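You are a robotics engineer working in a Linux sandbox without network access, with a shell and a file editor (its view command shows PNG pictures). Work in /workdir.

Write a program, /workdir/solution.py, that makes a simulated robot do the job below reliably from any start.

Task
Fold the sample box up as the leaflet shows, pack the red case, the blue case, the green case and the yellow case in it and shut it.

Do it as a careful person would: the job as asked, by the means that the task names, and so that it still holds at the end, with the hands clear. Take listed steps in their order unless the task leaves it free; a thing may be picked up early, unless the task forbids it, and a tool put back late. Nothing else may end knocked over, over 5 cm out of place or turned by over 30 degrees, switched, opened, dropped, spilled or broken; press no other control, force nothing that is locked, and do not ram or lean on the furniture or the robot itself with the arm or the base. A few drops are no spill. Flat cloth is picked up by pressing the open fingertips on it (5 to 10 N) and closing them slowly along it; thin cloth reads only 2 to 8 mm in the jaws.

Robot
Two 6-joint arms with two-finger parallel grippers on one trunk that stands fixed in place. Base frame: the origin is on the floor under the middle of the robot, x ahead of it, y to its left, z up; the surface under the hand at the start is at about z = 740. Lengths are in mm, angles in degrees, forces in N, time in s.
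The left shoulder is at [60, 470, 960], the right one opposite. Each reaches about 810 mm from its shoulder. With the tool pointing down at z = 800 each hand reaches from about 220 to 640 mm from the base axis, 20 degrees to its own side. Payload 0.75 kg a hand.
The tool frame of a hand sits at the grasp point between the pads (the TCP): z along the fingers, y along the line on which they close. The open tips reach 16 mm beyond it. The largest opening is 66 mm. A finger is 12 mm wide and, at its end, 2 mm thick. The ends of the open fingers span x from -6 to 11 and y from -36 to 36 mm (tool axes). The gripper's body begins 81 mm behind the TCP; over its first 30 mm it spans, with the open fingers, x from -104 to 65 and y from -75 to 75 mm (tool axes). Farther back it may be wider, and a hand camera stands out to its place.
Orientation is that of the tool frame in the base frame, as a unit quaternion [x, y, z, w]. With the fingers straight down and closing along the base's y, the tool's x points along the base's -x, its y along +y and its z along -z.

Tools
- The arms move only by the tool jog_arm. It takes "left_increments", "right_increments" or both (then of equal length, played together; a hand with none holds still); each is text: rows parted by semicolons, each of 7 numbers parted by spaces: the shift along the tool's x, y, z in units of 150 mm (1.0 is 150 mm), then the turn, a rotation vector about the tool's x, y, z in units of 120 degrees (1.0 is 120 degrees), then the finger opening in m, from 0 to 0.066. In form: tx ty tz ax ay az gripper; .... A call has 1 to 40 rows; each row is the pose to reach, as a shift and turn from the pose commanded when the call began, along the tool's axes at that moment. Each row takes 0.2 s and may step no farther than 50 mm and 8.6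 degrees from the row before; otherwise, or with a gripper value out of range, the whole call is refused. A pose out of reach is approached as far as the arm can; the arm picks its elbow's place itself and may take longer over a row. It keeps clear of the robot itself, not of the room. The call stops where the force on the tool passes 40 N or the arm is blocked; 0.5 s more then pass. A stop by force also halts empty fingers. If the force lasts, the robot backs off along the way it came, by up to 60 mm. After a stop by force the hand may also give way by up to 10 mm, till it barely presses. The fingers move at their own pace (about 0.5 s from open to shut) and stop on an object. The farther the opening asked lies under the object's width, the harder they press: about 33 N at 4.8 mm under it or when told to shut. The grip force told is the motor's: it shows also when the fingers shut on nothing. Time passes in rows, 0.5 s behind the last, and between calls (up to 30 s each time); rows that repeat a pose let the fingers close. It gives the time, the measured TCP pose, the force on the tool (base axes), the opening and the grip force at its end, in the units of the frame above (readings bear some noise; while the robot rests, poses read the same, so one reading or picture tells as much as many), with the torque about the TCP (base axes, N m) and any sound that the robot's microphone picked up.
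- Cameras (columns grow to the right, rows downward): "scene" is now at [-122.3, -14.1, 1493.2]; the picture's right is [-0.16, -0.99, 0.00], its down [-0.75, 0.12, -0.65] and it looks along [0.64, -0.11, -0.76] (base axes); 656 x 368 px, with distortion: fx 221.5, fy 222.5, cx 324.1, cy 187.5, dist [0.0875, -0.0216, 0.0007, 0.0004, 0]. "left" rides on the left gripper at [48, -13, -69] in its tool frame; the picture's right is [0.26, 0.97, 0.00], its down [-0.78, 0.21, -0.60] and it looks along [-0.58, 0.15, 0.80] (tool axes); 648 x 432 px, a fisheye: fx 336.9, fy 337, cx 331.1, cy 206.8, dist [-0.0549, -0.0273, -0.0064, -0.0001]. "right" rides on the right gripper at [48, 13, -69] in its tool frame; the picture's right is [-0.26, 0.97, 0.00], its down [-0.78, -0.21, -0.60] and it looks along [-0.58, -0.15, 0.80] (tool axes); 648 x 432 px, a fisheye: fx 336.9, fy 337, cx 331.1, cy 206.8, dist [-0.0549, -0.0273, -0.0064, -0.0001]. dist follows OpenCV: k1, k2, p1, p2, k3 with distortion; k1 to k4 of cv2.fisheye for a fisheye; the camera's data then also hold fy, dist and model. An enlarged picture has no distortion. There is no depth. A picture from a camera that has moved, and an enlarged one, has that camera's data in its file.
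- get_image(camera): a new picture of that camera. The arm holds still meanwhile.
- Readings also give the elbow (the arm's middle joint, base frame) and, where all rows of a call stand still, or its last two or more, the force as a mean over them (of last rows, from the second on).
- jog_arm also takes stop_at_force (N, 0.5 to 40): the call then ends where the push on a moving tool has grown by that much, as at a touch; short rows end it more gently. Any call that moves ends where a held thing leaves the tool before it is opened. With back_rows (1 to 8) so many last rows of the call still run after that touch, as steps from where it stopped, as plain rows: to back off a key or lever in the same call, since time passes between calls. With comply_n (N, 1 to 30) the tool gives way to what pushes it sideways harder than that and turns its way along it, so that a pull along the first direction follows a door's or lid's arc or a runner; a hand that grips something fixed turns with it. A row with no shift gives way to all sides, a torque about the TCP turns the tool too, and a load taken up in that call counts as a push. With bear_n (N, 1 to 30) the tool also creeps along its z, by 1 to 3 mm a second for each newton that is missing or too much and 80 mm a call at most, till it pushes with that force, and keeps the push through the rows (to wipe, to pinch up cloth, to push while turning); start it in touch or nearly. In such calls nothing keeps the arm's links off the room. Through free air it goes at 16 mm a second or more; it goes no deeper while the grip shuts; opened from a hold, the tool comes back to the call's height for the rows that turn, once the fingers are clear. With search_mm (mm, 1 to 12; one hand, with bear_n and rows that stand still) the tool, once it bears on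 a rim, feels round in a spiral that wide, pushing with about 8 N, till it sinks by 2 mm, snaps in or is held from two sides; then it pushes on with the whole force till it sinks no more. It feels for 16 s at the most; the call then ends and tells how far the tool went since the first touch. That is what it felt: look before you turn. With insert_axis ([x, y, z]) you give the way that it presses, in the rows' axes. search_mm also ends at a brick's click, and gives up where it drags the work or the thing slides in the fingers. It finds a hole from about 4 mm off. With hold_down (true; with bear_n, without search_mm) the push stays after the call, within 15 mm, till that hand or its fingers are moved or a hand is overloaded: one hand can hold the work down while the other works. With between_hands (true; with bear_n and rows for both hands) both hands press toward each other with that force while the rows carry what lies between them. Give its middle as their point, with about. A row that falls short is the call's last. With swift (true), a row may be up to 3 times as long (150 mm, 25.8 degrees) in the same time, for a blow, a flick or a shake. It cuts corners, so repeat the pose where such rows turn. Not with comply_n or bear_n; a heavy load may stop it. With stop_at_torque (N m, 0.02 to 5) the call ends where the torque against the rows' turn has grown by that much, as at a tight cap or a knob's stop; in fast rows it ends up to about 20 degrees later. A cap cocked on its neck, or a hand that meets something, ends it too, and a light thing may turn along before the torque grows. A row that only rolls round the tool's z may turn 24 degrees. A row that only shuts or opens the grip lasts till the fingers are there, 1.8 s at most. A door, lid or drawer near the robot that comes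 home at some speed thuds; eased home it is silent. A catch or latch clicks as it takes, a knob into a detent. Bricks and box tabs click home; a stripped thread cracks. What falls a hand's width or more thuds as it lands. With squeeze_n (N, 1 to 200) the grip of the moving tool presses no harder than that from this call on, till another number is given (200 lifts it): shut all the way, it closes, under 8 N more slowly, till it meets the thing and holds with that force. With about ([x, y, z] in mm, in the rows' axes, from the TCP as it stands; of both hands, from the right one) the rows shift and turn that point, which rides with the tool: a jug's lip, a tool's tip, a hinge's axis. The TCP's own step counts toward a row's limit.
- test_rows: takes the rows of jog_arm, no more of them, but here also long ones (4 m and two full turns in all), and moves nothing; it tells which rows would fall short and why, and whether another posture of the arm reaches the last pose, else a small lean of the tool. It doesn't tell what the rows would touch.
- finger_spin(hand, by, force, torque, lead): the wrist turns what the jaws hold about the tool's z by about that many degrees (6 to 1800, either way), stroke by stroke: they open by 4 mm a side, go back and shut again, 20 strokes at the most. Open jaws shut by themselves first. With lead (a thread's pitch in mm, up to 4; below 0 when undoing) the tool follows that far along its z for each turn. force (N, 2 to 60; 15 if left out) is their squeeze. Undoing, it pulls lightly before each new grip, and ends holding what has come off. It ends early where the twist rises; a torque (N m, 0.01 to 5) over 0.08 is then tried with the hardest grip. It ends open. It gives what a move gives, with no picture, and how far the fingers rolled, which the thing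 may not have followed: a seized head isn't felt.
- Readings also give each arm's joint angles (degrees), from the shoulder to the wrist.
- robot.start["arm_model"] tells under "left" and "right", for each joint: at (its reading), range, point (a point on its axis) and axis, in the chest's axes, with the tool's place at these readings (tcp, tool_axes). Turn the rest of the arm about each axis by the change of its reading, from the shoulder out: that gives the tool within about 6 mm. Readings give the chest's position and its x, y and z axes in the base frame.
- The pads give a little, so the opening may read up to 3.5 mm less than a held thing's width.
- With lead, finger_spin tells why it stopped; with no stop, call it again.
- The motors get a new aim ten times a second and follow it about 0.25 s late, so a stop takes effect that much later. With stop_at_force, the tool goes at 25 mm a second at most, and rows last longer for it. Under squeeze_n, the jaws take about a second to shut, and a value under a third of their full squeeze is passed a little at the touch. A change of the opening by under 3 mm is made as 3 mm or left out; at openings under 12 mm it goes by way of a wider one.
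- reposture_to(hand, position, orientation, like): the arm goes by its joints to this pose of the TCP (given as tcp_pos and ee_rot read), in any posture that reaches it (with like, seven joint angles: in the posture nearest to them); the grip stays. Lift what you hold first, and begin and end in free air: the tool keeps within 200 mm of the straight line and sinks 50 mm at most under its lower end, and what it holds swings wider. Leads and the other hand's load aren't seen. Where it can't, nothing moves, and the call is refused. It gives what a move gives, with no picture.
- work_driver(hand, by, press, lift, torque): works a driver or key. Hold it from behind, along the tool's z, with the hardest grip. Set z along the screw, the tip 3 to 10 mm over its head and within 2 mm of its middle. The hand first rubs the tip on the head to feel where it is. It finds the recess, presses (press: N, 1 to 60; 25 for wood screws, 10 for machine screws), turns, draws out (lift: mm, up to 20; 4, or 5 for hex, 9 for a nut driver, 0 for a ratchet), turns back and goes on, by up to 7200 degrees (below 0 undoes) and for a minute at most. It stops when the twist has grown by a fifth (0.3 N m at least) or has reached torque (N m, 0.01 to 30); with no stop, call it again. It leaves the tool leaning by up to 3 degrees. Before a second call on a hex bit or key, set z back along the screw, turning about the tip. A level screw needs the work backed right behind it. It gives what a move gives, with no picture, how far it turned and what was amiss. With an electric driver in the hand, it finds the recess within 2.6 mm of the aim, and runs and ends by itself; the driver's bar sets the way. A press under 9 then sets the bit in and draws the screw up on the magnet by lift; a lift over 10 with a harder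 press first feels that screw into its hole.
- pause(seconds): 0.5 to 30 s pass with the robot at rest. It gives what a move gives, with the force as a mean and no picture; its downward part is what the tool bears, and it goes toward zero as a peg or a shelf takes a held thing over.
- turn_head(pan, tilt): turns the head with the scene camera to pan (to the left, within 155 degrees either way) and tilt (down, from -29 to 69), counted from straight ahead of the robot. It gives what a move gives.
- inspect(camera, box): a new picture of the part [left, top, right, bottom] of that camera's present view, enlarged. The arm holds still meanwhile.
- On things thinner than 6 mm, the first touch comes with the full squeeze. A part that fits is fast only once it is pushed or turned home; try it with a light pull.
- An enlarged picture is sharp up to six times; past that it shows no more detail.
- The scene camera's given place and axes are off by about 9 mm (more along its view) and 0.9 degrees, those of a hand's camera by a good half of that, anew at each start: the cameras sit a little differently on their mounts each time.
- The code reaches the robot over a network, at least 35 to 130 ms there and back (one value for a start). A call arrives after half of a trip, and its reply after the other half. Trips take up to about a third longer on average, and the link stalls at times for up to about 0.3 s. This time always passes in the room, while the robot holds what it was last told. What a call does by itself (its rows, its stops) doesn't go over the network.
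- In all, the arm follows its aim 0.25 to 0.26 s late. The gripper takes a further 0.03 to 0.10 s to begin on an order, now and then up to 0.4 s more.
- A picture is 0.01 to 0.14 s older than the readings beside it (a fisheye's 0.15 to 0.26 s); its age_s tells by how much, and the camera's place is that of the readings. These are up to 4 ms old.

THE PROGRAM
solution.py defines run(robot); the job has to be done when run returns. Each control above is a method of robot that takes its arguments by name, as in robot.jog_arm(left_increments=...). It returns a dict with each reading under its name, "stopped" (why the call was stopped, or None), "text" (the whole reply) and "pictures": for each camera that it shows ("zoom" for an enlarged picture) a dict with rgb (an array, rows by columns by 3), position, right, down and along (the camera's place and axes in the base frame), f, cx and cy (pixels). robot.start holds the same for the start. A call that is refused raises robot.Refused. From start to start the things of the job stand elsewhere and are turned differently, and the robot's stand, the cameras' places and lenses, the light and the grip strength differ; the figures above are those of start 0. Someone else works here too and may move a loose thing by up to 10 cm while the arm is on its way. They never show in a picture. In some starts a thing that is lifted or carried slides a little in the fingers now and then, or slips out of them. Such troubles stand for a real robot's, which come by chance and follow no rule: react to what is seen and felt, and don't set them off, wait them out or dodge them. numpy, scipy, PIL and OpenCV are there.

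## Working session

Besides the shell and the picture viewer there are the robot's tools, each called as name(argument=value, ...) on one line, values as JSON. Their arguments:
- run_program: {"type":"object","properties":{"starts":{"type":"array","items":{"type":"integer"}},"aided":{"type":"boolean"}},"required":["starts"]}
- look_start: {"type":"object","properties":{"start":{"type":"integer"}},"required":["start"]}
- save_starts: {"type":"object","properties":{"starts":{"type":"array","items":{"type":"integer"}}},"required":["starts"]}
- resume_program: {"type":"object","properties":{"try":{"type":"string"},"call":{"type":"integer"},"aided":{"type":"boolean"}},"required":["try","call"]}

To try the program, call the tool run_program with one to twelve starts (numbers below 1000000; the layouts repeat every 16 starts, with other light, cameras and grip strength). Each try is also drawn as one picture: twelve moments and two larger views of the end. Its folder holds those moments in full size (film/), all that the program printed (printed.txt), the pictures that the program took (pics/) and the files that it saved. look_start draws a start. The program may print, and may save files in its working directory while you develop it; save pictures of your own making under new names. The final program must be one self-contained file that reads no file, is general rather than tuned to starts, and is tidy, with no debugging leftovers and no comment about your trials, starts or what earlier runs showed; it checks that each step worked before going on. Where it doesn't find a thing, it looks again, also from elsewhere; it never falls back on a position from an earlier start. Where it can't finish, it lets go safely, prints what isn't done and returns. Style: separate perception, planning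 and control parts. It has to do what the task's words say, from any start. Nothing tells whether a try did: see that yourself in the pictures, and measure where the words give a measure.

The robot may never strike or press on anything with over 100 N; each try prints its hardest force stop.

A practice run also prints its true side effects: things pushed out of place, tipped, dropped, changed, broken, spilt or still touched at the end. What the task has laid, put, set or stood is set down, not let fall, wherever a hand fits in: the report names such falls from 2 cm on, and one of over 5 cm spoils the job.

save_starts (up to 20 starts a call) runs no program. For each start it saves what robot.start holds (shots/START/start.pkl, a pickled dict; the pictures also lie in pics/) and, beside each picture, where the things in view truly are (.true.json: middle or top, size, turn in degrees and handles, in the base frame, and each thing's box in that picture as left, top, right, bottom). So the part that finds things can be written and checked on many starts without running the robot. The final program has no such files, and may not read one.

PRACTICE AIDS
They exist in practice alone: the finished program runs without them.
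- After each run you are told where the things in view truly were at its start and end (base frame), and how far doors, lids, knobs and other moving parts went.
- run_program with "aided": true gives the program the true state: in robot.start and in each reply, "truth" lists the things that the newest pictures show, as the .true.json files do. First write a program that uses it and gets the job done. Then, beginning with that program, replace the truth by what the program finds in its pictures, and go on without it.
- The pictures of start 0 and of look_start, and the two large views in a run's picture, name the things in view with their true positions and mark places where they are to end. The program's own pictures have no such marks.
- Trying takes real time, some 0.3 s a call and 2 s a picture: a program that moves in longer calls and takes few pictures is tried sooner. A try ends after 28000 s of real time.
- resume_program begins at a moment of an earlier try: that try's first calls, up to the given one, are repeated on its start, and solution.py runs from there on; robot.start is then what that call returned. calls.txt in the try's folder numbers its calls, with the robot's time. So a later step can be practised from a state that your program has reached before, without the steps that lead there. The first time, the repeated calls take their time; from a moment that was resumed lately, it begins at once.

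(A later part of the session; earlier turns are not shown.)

run_program(starts=[6005,112,20001,20010], aided=true)

```text
start 6005: the program ran to its end; ended at 1386 s after 795 calls; force stops 1, the hardest at 41 N; side effects: none; picture: runs/153_start6005/film.png
truly, at the start (base frame, mm): sample box middle [351.0, -156.0, 741.0], turned 32.0 degrees; red case middle [304.0, -405.0, 749.0], turned 62.0 degrees; sample box inside top [350.0, -155.0, 743.0], turned 32.0 degrees; blue case middle [624.0, -335.0, 749.0], turned 89.0 degrees; green case middle [291.0, 227.0, 749.0], turned -54.0 degrees; yellow case middle [491.0, 348.0, 749.0], turned -16.0 degrees; sample box right lid wing middle [336.0, 65.0, 741.0], turned to 0.0 degrees (shut 90.0, open 0.0); sample box right back ear middle [396.0, -13.0, 741.0], turned to 0.0 degrees (shut 90.0, open 0.0); sample box lid middle [249.0, 8.0, 741.0], turned to -0.0 degrees (shut 90.0, open 0.0); sample box lid flap middle [202.0, 84.0, 741.0], turned to 0.0 degrees (shut 90.0, open 0.0); sample box back wall middle [299.0, -72.0, 741.0], turned to -0.0 degrees (shut 90.0, open 0.0); sample box right side middle [448.0, -96.0, 741.0], turned to 0.0 degrees (shut 90.0, open 0.0); sample box front wall middle [404.0, -241.0, 741.0], turned to -0.0 degrees (shut 90.0, open 0.0); sample box left front ear middle [308.0, -303.0, 741.0], turned to -0.0 degrees (shut 90.0, open 0.0); sample box wall top middle [417.0, -263.0, 741.0], turned to -0.0 degrees (shut 90.0, open 0.0); sample box left side middle [254.0, -217.0, 741.0], turned to 0.0 degrees (shut 90.0, open 0.0)
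truly, at the end (base frame, mm): sample box middle [426.0, -67.0, 741.0], turned 11.0 degrees; red case middle [304.0, -405.0, 749.0], turned 62.0 degrees; sample box inside top [425.0, -66.0, 743.0], turned 11.0 degrees; blue case middle [624.0, -335.0, 749.0], turned 89.0 degrees; green case middle [378.0, 378.0, 749.0], turned 1.0 degrees; yellow case middle [491.0, 348.0, 749.0], turned -16.0 degrees; sample box lid flap middle [370.0, 210.0, 742.0], turned to 0.4 degrees (shut 90.0, open 0.0); sample box left front ear middle [378.0, -152.0, 764.0], turned to 89.6 degrees (shut 90.0, open 0.0); sample box wall top middle [440.0, -139.0, 787.0], turned to 80.6 degrees (shut 90.0, open 0.0); sample box front wall middle [441.0, -143.0, 764.0], turned to 89.4 degrees (shut 90.0, open 0.0); sample box inner wall middle [439.0, -136.0, 765.0], turned to 98.3 degrees (shut 90.0, open 0.0); sample box lid middle [388.0, 122.0, 742.0], turned to 0.0 degrees (shut 90.0, open 0.0); sample box left lid wing middle [285.0, 105.0, 742.0], turned to 1.0 degrees (shut 90.0, open 0.0); sample box left side middle [336.0, -85.0, 764.0], turned to 89.7 degrees (shut 90.0, open 0.0); sample box right lid wing middle [489.0, 145.0, 742.0], turned to 1.0 degrees (shut 90.0, open 0.0)
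truly, parts that move: sample box right lid wing turns from 90 (shut) to 0 (open) degrees: 0 at the start, 0 to 1.4 on the way, 1 at the end; sample box right back ear turns from 90 (shut) to 0 (open) degrees: 0 at the start, -17.2 to 154.1 on the way, 83.4 at the end; sample box lid turns from 90 (shut) to 0 (open) degrees: -0 at the start, -0.3 to 1.1 on the way, 0 at the end; sample box lid flap turns from 90 (shut) to 0 (open) degrees: 0 at the start, 0 to 0.6 on the way, 0.4 at the end; sample box back wall turns from 90 (shut) to 0 (open) degrees: -0 at the start, -1 to 4.1 on the way, 0 at the end; sample box right side turns from 90 (shut) to 0 (open) degrees: 0 at the start, 0 to 143.9 on the way, 88.9 at the end; sample box front wall turns from 90 (shut) to 0 (open) degrees: -0 at the start, -0.2 to 90.7 on the way, 89.4 at the end; sample box left front ear turns from 90 (shut) to 0 (open) degrees: -0 at the start, -22.8 to 138.6 on the way, 89.6 at the end

start 112: the program ran to its end; ended at 963 s after 546 calls; force stops 0; side effects: none; picture: runs/153_start112/film.png
truly, at the start (base frame, mm): sample box middle [300.0, 25.0, 741.0], turned 32.0 degrees; red case middle [375.0, -298.0, 749.0], turned -1.0 degrees; sample box inside top [299.0, 26.0, 743.0], turned 32.0 degrees; blue case middle [406.0, -189.0, 749.0], turned 119.0 degrees; green case middle [337.0, 344.0, 749.0], turned 80.0 degrees; yellow case middle [562.0, 287.0, 749.0], turned -151.0 degrees; sample box right back ear middle [344.0, 169.0, 741.0], turned to 0.0 degrees (shut 90.0, open 0.0); sample box right side middle [397.0, 86.0, 741.0], turned to 0.0 degrees (shut 90.0, open 0.0); sample box right lid wing middle [283.0, 246.0, 741.0], turned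 to 0.0 degrees (shut 90.0, open 0.0); sample box back wall middle [247.0, 109.0, 741.0], turned to -0.0 degrees (shut 90.0, open 0.0); sample box lid middle [197.0, 188.0, 741.0], turned to -0.0 degrees (shut 90.0, open 0.0); sample box wall top middle [367.0, -81.0, 741.0], turned to -0.0 degrees (shut 90.0, open 0.0); sample box inner wall middle [381.0, -103.0, 741.0], turned to 0.0 degrees (shut 90.0, open 0.0); sample box right front ear middle [451.0, 0.0, 741.0], turned to -0.0 degrees (shut 90.0, open 0.0); sample box front wall middle [353.0, -59.0, 741.0], turned to -0.0 degrees (shut 90.0, open 0.0); sample box left front ear middle [258.0, -122.0, 741.0], turned to -0.0 degrees (shut 90.0, open 0.0)
truly, at the end (base frame, mm): sample box middle [362.0, -19.0, 742.0], turned 11.0 degrees; red case middle [374.0, -502.0, 749.0], turned 0.0 degrees; sample box inside top [361.0, -17.0, 743.0], turned 11.0 degrees; blue case middle [377.0, -403.0, 749.0], turned 90.0 degrees; green case middle [337.0, 344.0, 749.0], turned 80.0 degrees; yellow case middle [562.0, 287.0, 749.0], turned -151.0 degrees; sample box lid flap middle [308.0, 259.0, 742.0], turned to 0.6 degrees (shut 90.0, open 0.0); sample box lid middle [325.0, 171.0, 741.0], turned to 0.0 degrees (shut 90.0, open 0.0); sample box right lid wing middle [427.0, 193.0, 742.0], turned to 0.7 degrees (shut 90.0, open 0.0); sample box left lid wing middle [222.0, 154.0, 742.0], turned to 0.8 degrees (shut 90.0, open 0.0); sample box left front ear middle [313.0, -103.0, 764.0], turned to 89.6 degrees (shut 90.0, open 0.0); sample box wall top middle [376.0, -91.0, 787.0], turned to 88.7 degrees (shut 90.0, open 0.0); sample box front wall middle [376.0, -95.0, 764.0], turned to 89.3 degrees (shut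 90.0, open 0.0); sample box inner wall middle [375.0, -88.0, 765.0], turned to 90.4 degrees (shut 90.0, open 0.0); sample box back wall middle [343.0, 78.0, 742.0], turned to -0.0 degrees (shut 90.0, open 0.0); notebook middle [666.0, 540.0, 774.0], turned -95.0 degrees
truly, parts that move: sample box right back ear turns from 90 (shut) to 0 (open) degrees: 0 at the start, -19 to 153.4 on the way, 85.5 at the end; sample box right side turns from 90 (shut) to 0 (open) degrees: 0 at the start, 0 to 144.6 on the way, 89.2 at the end; sample box right lid wing turns from 90 (shut) to 0 (open) degrees: 0 at the start, 0 to 1 on the way, 0.7 at the end; sample box back wall turns from 90 (shut) to 0 (open) degrees: -0 at the start, -0.7 to 1.6 on the way, -0 at the end; sample box lid turns from 90 (shut) to 0 (open) degrees: -0 at the start, -0.1 to 0.1 on the way, 0 at the end; sample box wall top turns from 90 (shut) to 0 (open) degrees: -0 at the start, -0 to 96.1 on the way, 88.7 at the end; sample box inner wall turns from 90 (shut) to 0 (open) degrees: 0 at the start, 0 to 111.3 on the way, 90.4 at the end; sample box right front ear turns from 90 (shut) to 0 (open) degrees: -0 at the start, -18.7 to 139.8 on the way, 89.6 at the end

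start 20001: the program ran to its end; ended at 1201 s after 711 calls; force stops 0; side effects: none; picture: runs/153_start20001/film.png
truly, at the start (base frame, mm): sample box middle [341.0, -53.0, 741.0], turned -37.0 degrees; red case middle [380.0, -303.0, 749.0], turned -148.0 degrees; sample box inside top [342.0, -51.0, 743.0], turned -37.0 degrees; blue case middle [480.0, -311.0, 749.0], turned 79.0 degrees; green case middle [368.0, 307.0, 749.0], turned 86.0 degrees; yellow case middle [473.0, 311.0, 749.0], turned 93.0 degrees; sample box front wall middle [281.0, -132.0, 741.0], turned to -0.0 degrees (shut 90.0, open 0.0); sample box wall top middle [266.0, -153.0, 741.0], turned to -0.0 degrees (shut 90.0, open 0.0); sample box right front ear middle [371.0, -202.0, 741.0], turned to -0.0 degrees (shut 90.0, open 0.0); sample box inner wall middle [251.0, -173.0, 741.0], turned to 0.0 degrees (shut 90.0, open 0.0); sample box right side middle [432.0, -121.0, 741.0], turned to 0.0 degrees (shut 90.0, open 0.0); sample box left back ear middle [309.0, 95.0, 741.0], turned to 0.0 degrees (shut 90.0, open 0.0); sample box left side middle [249.0, 16.0, 741.0], turned to 0.0 degrees (shut 90.0, open 0.0); sample box left front ear middle [189.0, -66.0, 741.0], turned to -0.0 degrees (shut 90.0, open 0.0); sample box left lid wing middle [375.0, 167.0, 741.0], turned to 0.0 degrees (shut 90.0, open 0.0); sample box back wall middle [400.0, 27.0, 741.0], turned to -0.0 degrees (shut 90.0, open 0.0)
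truly, at the end (base frame, mm): sample box middle [420.0, -41.0, 742.0], turned -13.0 degrees; red case middle [380.0, -303.0, 749.0], turned -148.0 degrees; sample box inside top [421.0, -39.0, 743.0], turned -13.0 degrees; blue case middle [480.0, -311.0, 749.0], turned 79.0 degrees; green case middle [386.0, 416.0, 749.0], turned 90.0 degrees; yellow case middle [473.0, 311.0, 749.0], turned 93.0 degrees; sample box left lid wing middle [363.0, 174.0, 742.0], turned to 1.4 degrees (shut 90.0, open 0.0); sample box lid flap middle [483.0, 235.0, 742.0], turned to 0.4 degrees (shut 90.0, open 0.0); sample box wall top middle [404.0, -112.0, 787.0], turned to 86.7 degrees (shut 90.0, open 0.0); sample box front wall middle [403.0, -116.0, 764.0], turned to 89.4 degrees (shut 90.0, open 0.0); sample box lid middle [463.0, 148.0, 741.0], turned to 0.0 degrees (shut 90.0, open 0.0); sample box left front ear middle [343.0, -98.0, 763.0], turned to 89.6 degrees (shut 90.0, open 0.0); sample box inner wall middle [405.0, -109.0, 765.0], turned to 92.4 degrees (shut 90.0, open 0.0); sample box right front ear middle [466.0, -126.0, 764.0], turned to 89.6 degrees (shut 90.0, open 0.0); notebook middle [666.0, 540.0, 774.0], turned -95.0 degrees; sample box left back ear middle [373.0, 49.0, 763.0], turned to 82.2 degrees (shut 90.0, open 0.0)
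truly, parts that move: sample box front wall turns from 90 (shut) to 0 (open) degrees: -0 at the start, -0.2 to 91.5 on the way, 89.4 at the end; sample box wall top turns from 90 (shut) to 0 (open) degrees: -0 at the start, -0 to 94.5 on the way, 86.7 at the end; sample box right front ear turns from 90 (shut) to 0 (open) degrees: -0 at the start, -9 to 139 on the way, 89.6 at the end; sample box inner wall turns from 90 (shut) to 0 (open) degrees: 0 at the start, 0 to 124.7 on the way, 92.4 at the end; sample box right side turns from 90 (shut) to 0 (open) degrees: 0 at the start, 0 to 140.5 on the way, 89.1 at the end; sample box left back ear turns from 90 (shut) to 0 (open) degrees: 0 at the start, -28 to 154.8 on the way, 82.2 at the end; sample box left side turns from 90 (shut) to 0 (open) degrees: 0 at the start, 0 to 146.7 on the way, 91.6 at the end; sample box left front ear turns from 90 (shut) to 0 (open) degrees: -0 at the start, -28 to 138.9 on the way, 89.6 at the end

start 20010: the program ran to its end; ended at 887 s after 485 calls; force stops 0; side effects: none; picture: runs/153_start20010/film.png
truly, at the start (base frame, mm): sample box middle [357.0, -25.0, 741.0], turned -8.0 degrees; red case middle [339.0, -344.0, 749.0], turned -161.0 degrees; sample box inside top [357.0, -24.0, 743.0], turned -8.0 degrees; blue case middle [376.0, -268.0, 749.0], turned 156.0 degrees; green case middle [276.0, 315.0, 749.0], turned 180.0 degrees; yellow case middle [474.0, 343.0, 749.0], turned -114.0 degrees; sample box lid middle [383.0, 166.0, 741.0], turned to 0.0 degrees (shut 90.0, open 0.0); sample box back wall middle [370.0, 73.0, 741.0], turned to -0.0 degrees (shut 90.0, open 0.0); sample box right lid wing middle [487.0, 155.0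, 741.0], turned to 0.0 degrees (shut 90.0, open 0.0); sample box lid flap middle [395.0, 255.0, 741.0], turned to 0.0 degrees (shut 90.0, open 0.0); sample box left lid wing middle [280.0, 183.0, 741.0], turned to 0.0 degrees (shut 90.0, open 0.0); sample box right back ear middle [483.0, 57.0, 741.0], turned to 0.0 degrees (shut 90.0, open 0.0); sample box left back ear middle [257.0, 88.0, 741.0], turned to 0.0 degrees (shut 90.0, open 0.0); sample box wall top middle [340.0, -149.0, 741.0], turned to -0.0 degrees (shut 90.0, open 0.0); sample box front wall middle [343.0, -124.0, 741.0], turned to -0.0 degrees (shut 90.0, open 0.0); sample box inner wall middle [336.0, -175.0, 741.0], turned to 0.0 degrees (shut 90.0, open 0.0)
truly, at the end (base frame, mm): sample box middle [351.0, -26.0, 742.0], turned 5.0 degrees; red case middle [373.0, -526.0, 749.0], turned 180.0 degrees; sample box inside top [351.0, -24.0, 743.0], turned 5.0 degrees; blue case middle [375.0, -425.0, 749.0], turned 90.0 degrees; green case middle [276.0, 315.0, 749.0], turned 180.0 degrees; yellow case middle [474.0, 343.0, 749.0], turned -114.0 degrees; sample box lid flap middle [326.0, 256.0, 742.0], turned to 0.2 degrees (shut 90.0, open 0.0); sample box lid middle [334.0, 167.0, 741.0], turned to 0.0 degrees (shut 90.0, open 0.0); sample box left lid wing middle [230.0, 160.0, 742.0], turned to 0.2 degrees (shut 90.0, open 0.0); sample box right lid wing middle [437.0, 179.0, 742.0], turned to 0.3 degrees (shut 90.0, open 0.0); sample box wall top middle [357.0, -99.0, 787.0], turned to 88.4 degrees (shut 90.0, open 0.0); sample box left front ear middle [294.0, -104.0, 764.0], turned to 89.6 degrees (shut 90.0, open 0.0); sample box front wall middle [358.0, -102.0, 764.0], turned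 to 89.3 degrees (shut 90.0, open 0.0); sample box inner wall middle [357.0, -95.0, 765.0], turned to 90.7 degrees (shut 90.0, open 0.0); sample box right front ear middle [420.0, -93.0, 763.0], turned to 89.6 degrees (shut 90.0, open 0.0); notebook middle [666.0, 540.0, 774.0], turned -95.0 degrees
truly, parts that move: sample box lid turns from 90 (shut) to 0 (open) degrees: 0 at the start, -0.1 to 0.4 on the way, 0 at the end; sample box back wall turns from 90 (shut) to 0 (open) degrees: -0 at the start, -0.7 to 1.6 on the way, -0 at the end; sample box right lid wing turns from 90 (shut) to 0 (open) degrees: 0 at the start, 0 to 0.5 on the way, 0.3 at the end; sample box lid flap turns from 90 (shut) to 0 (open) degrees: 0 at the start, 0 to 0.3 on the way, 0.2 at the end; sample box left lid wing turns from 90 (shut) to 0 (open) degrees: 0 at the start, 0 to 0.3 on the way, 0.2 at the end; sample box right back ear turns from 90 (shut) to 0 (open) degrees: 0 at the start, -8.4 to 154.7 on the way, 78.5 at the end; sample box left back ear turns from 90 (shut) to 0 (open) degrees: 0 at the start, -23.3 to 154.3 on the way, 90.3 at the end; sample box wall top turns from 90 (shut) to 0 (open) degrees: -0 at the start, -0 to 89.5 on the way, 88.4 at the end
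```

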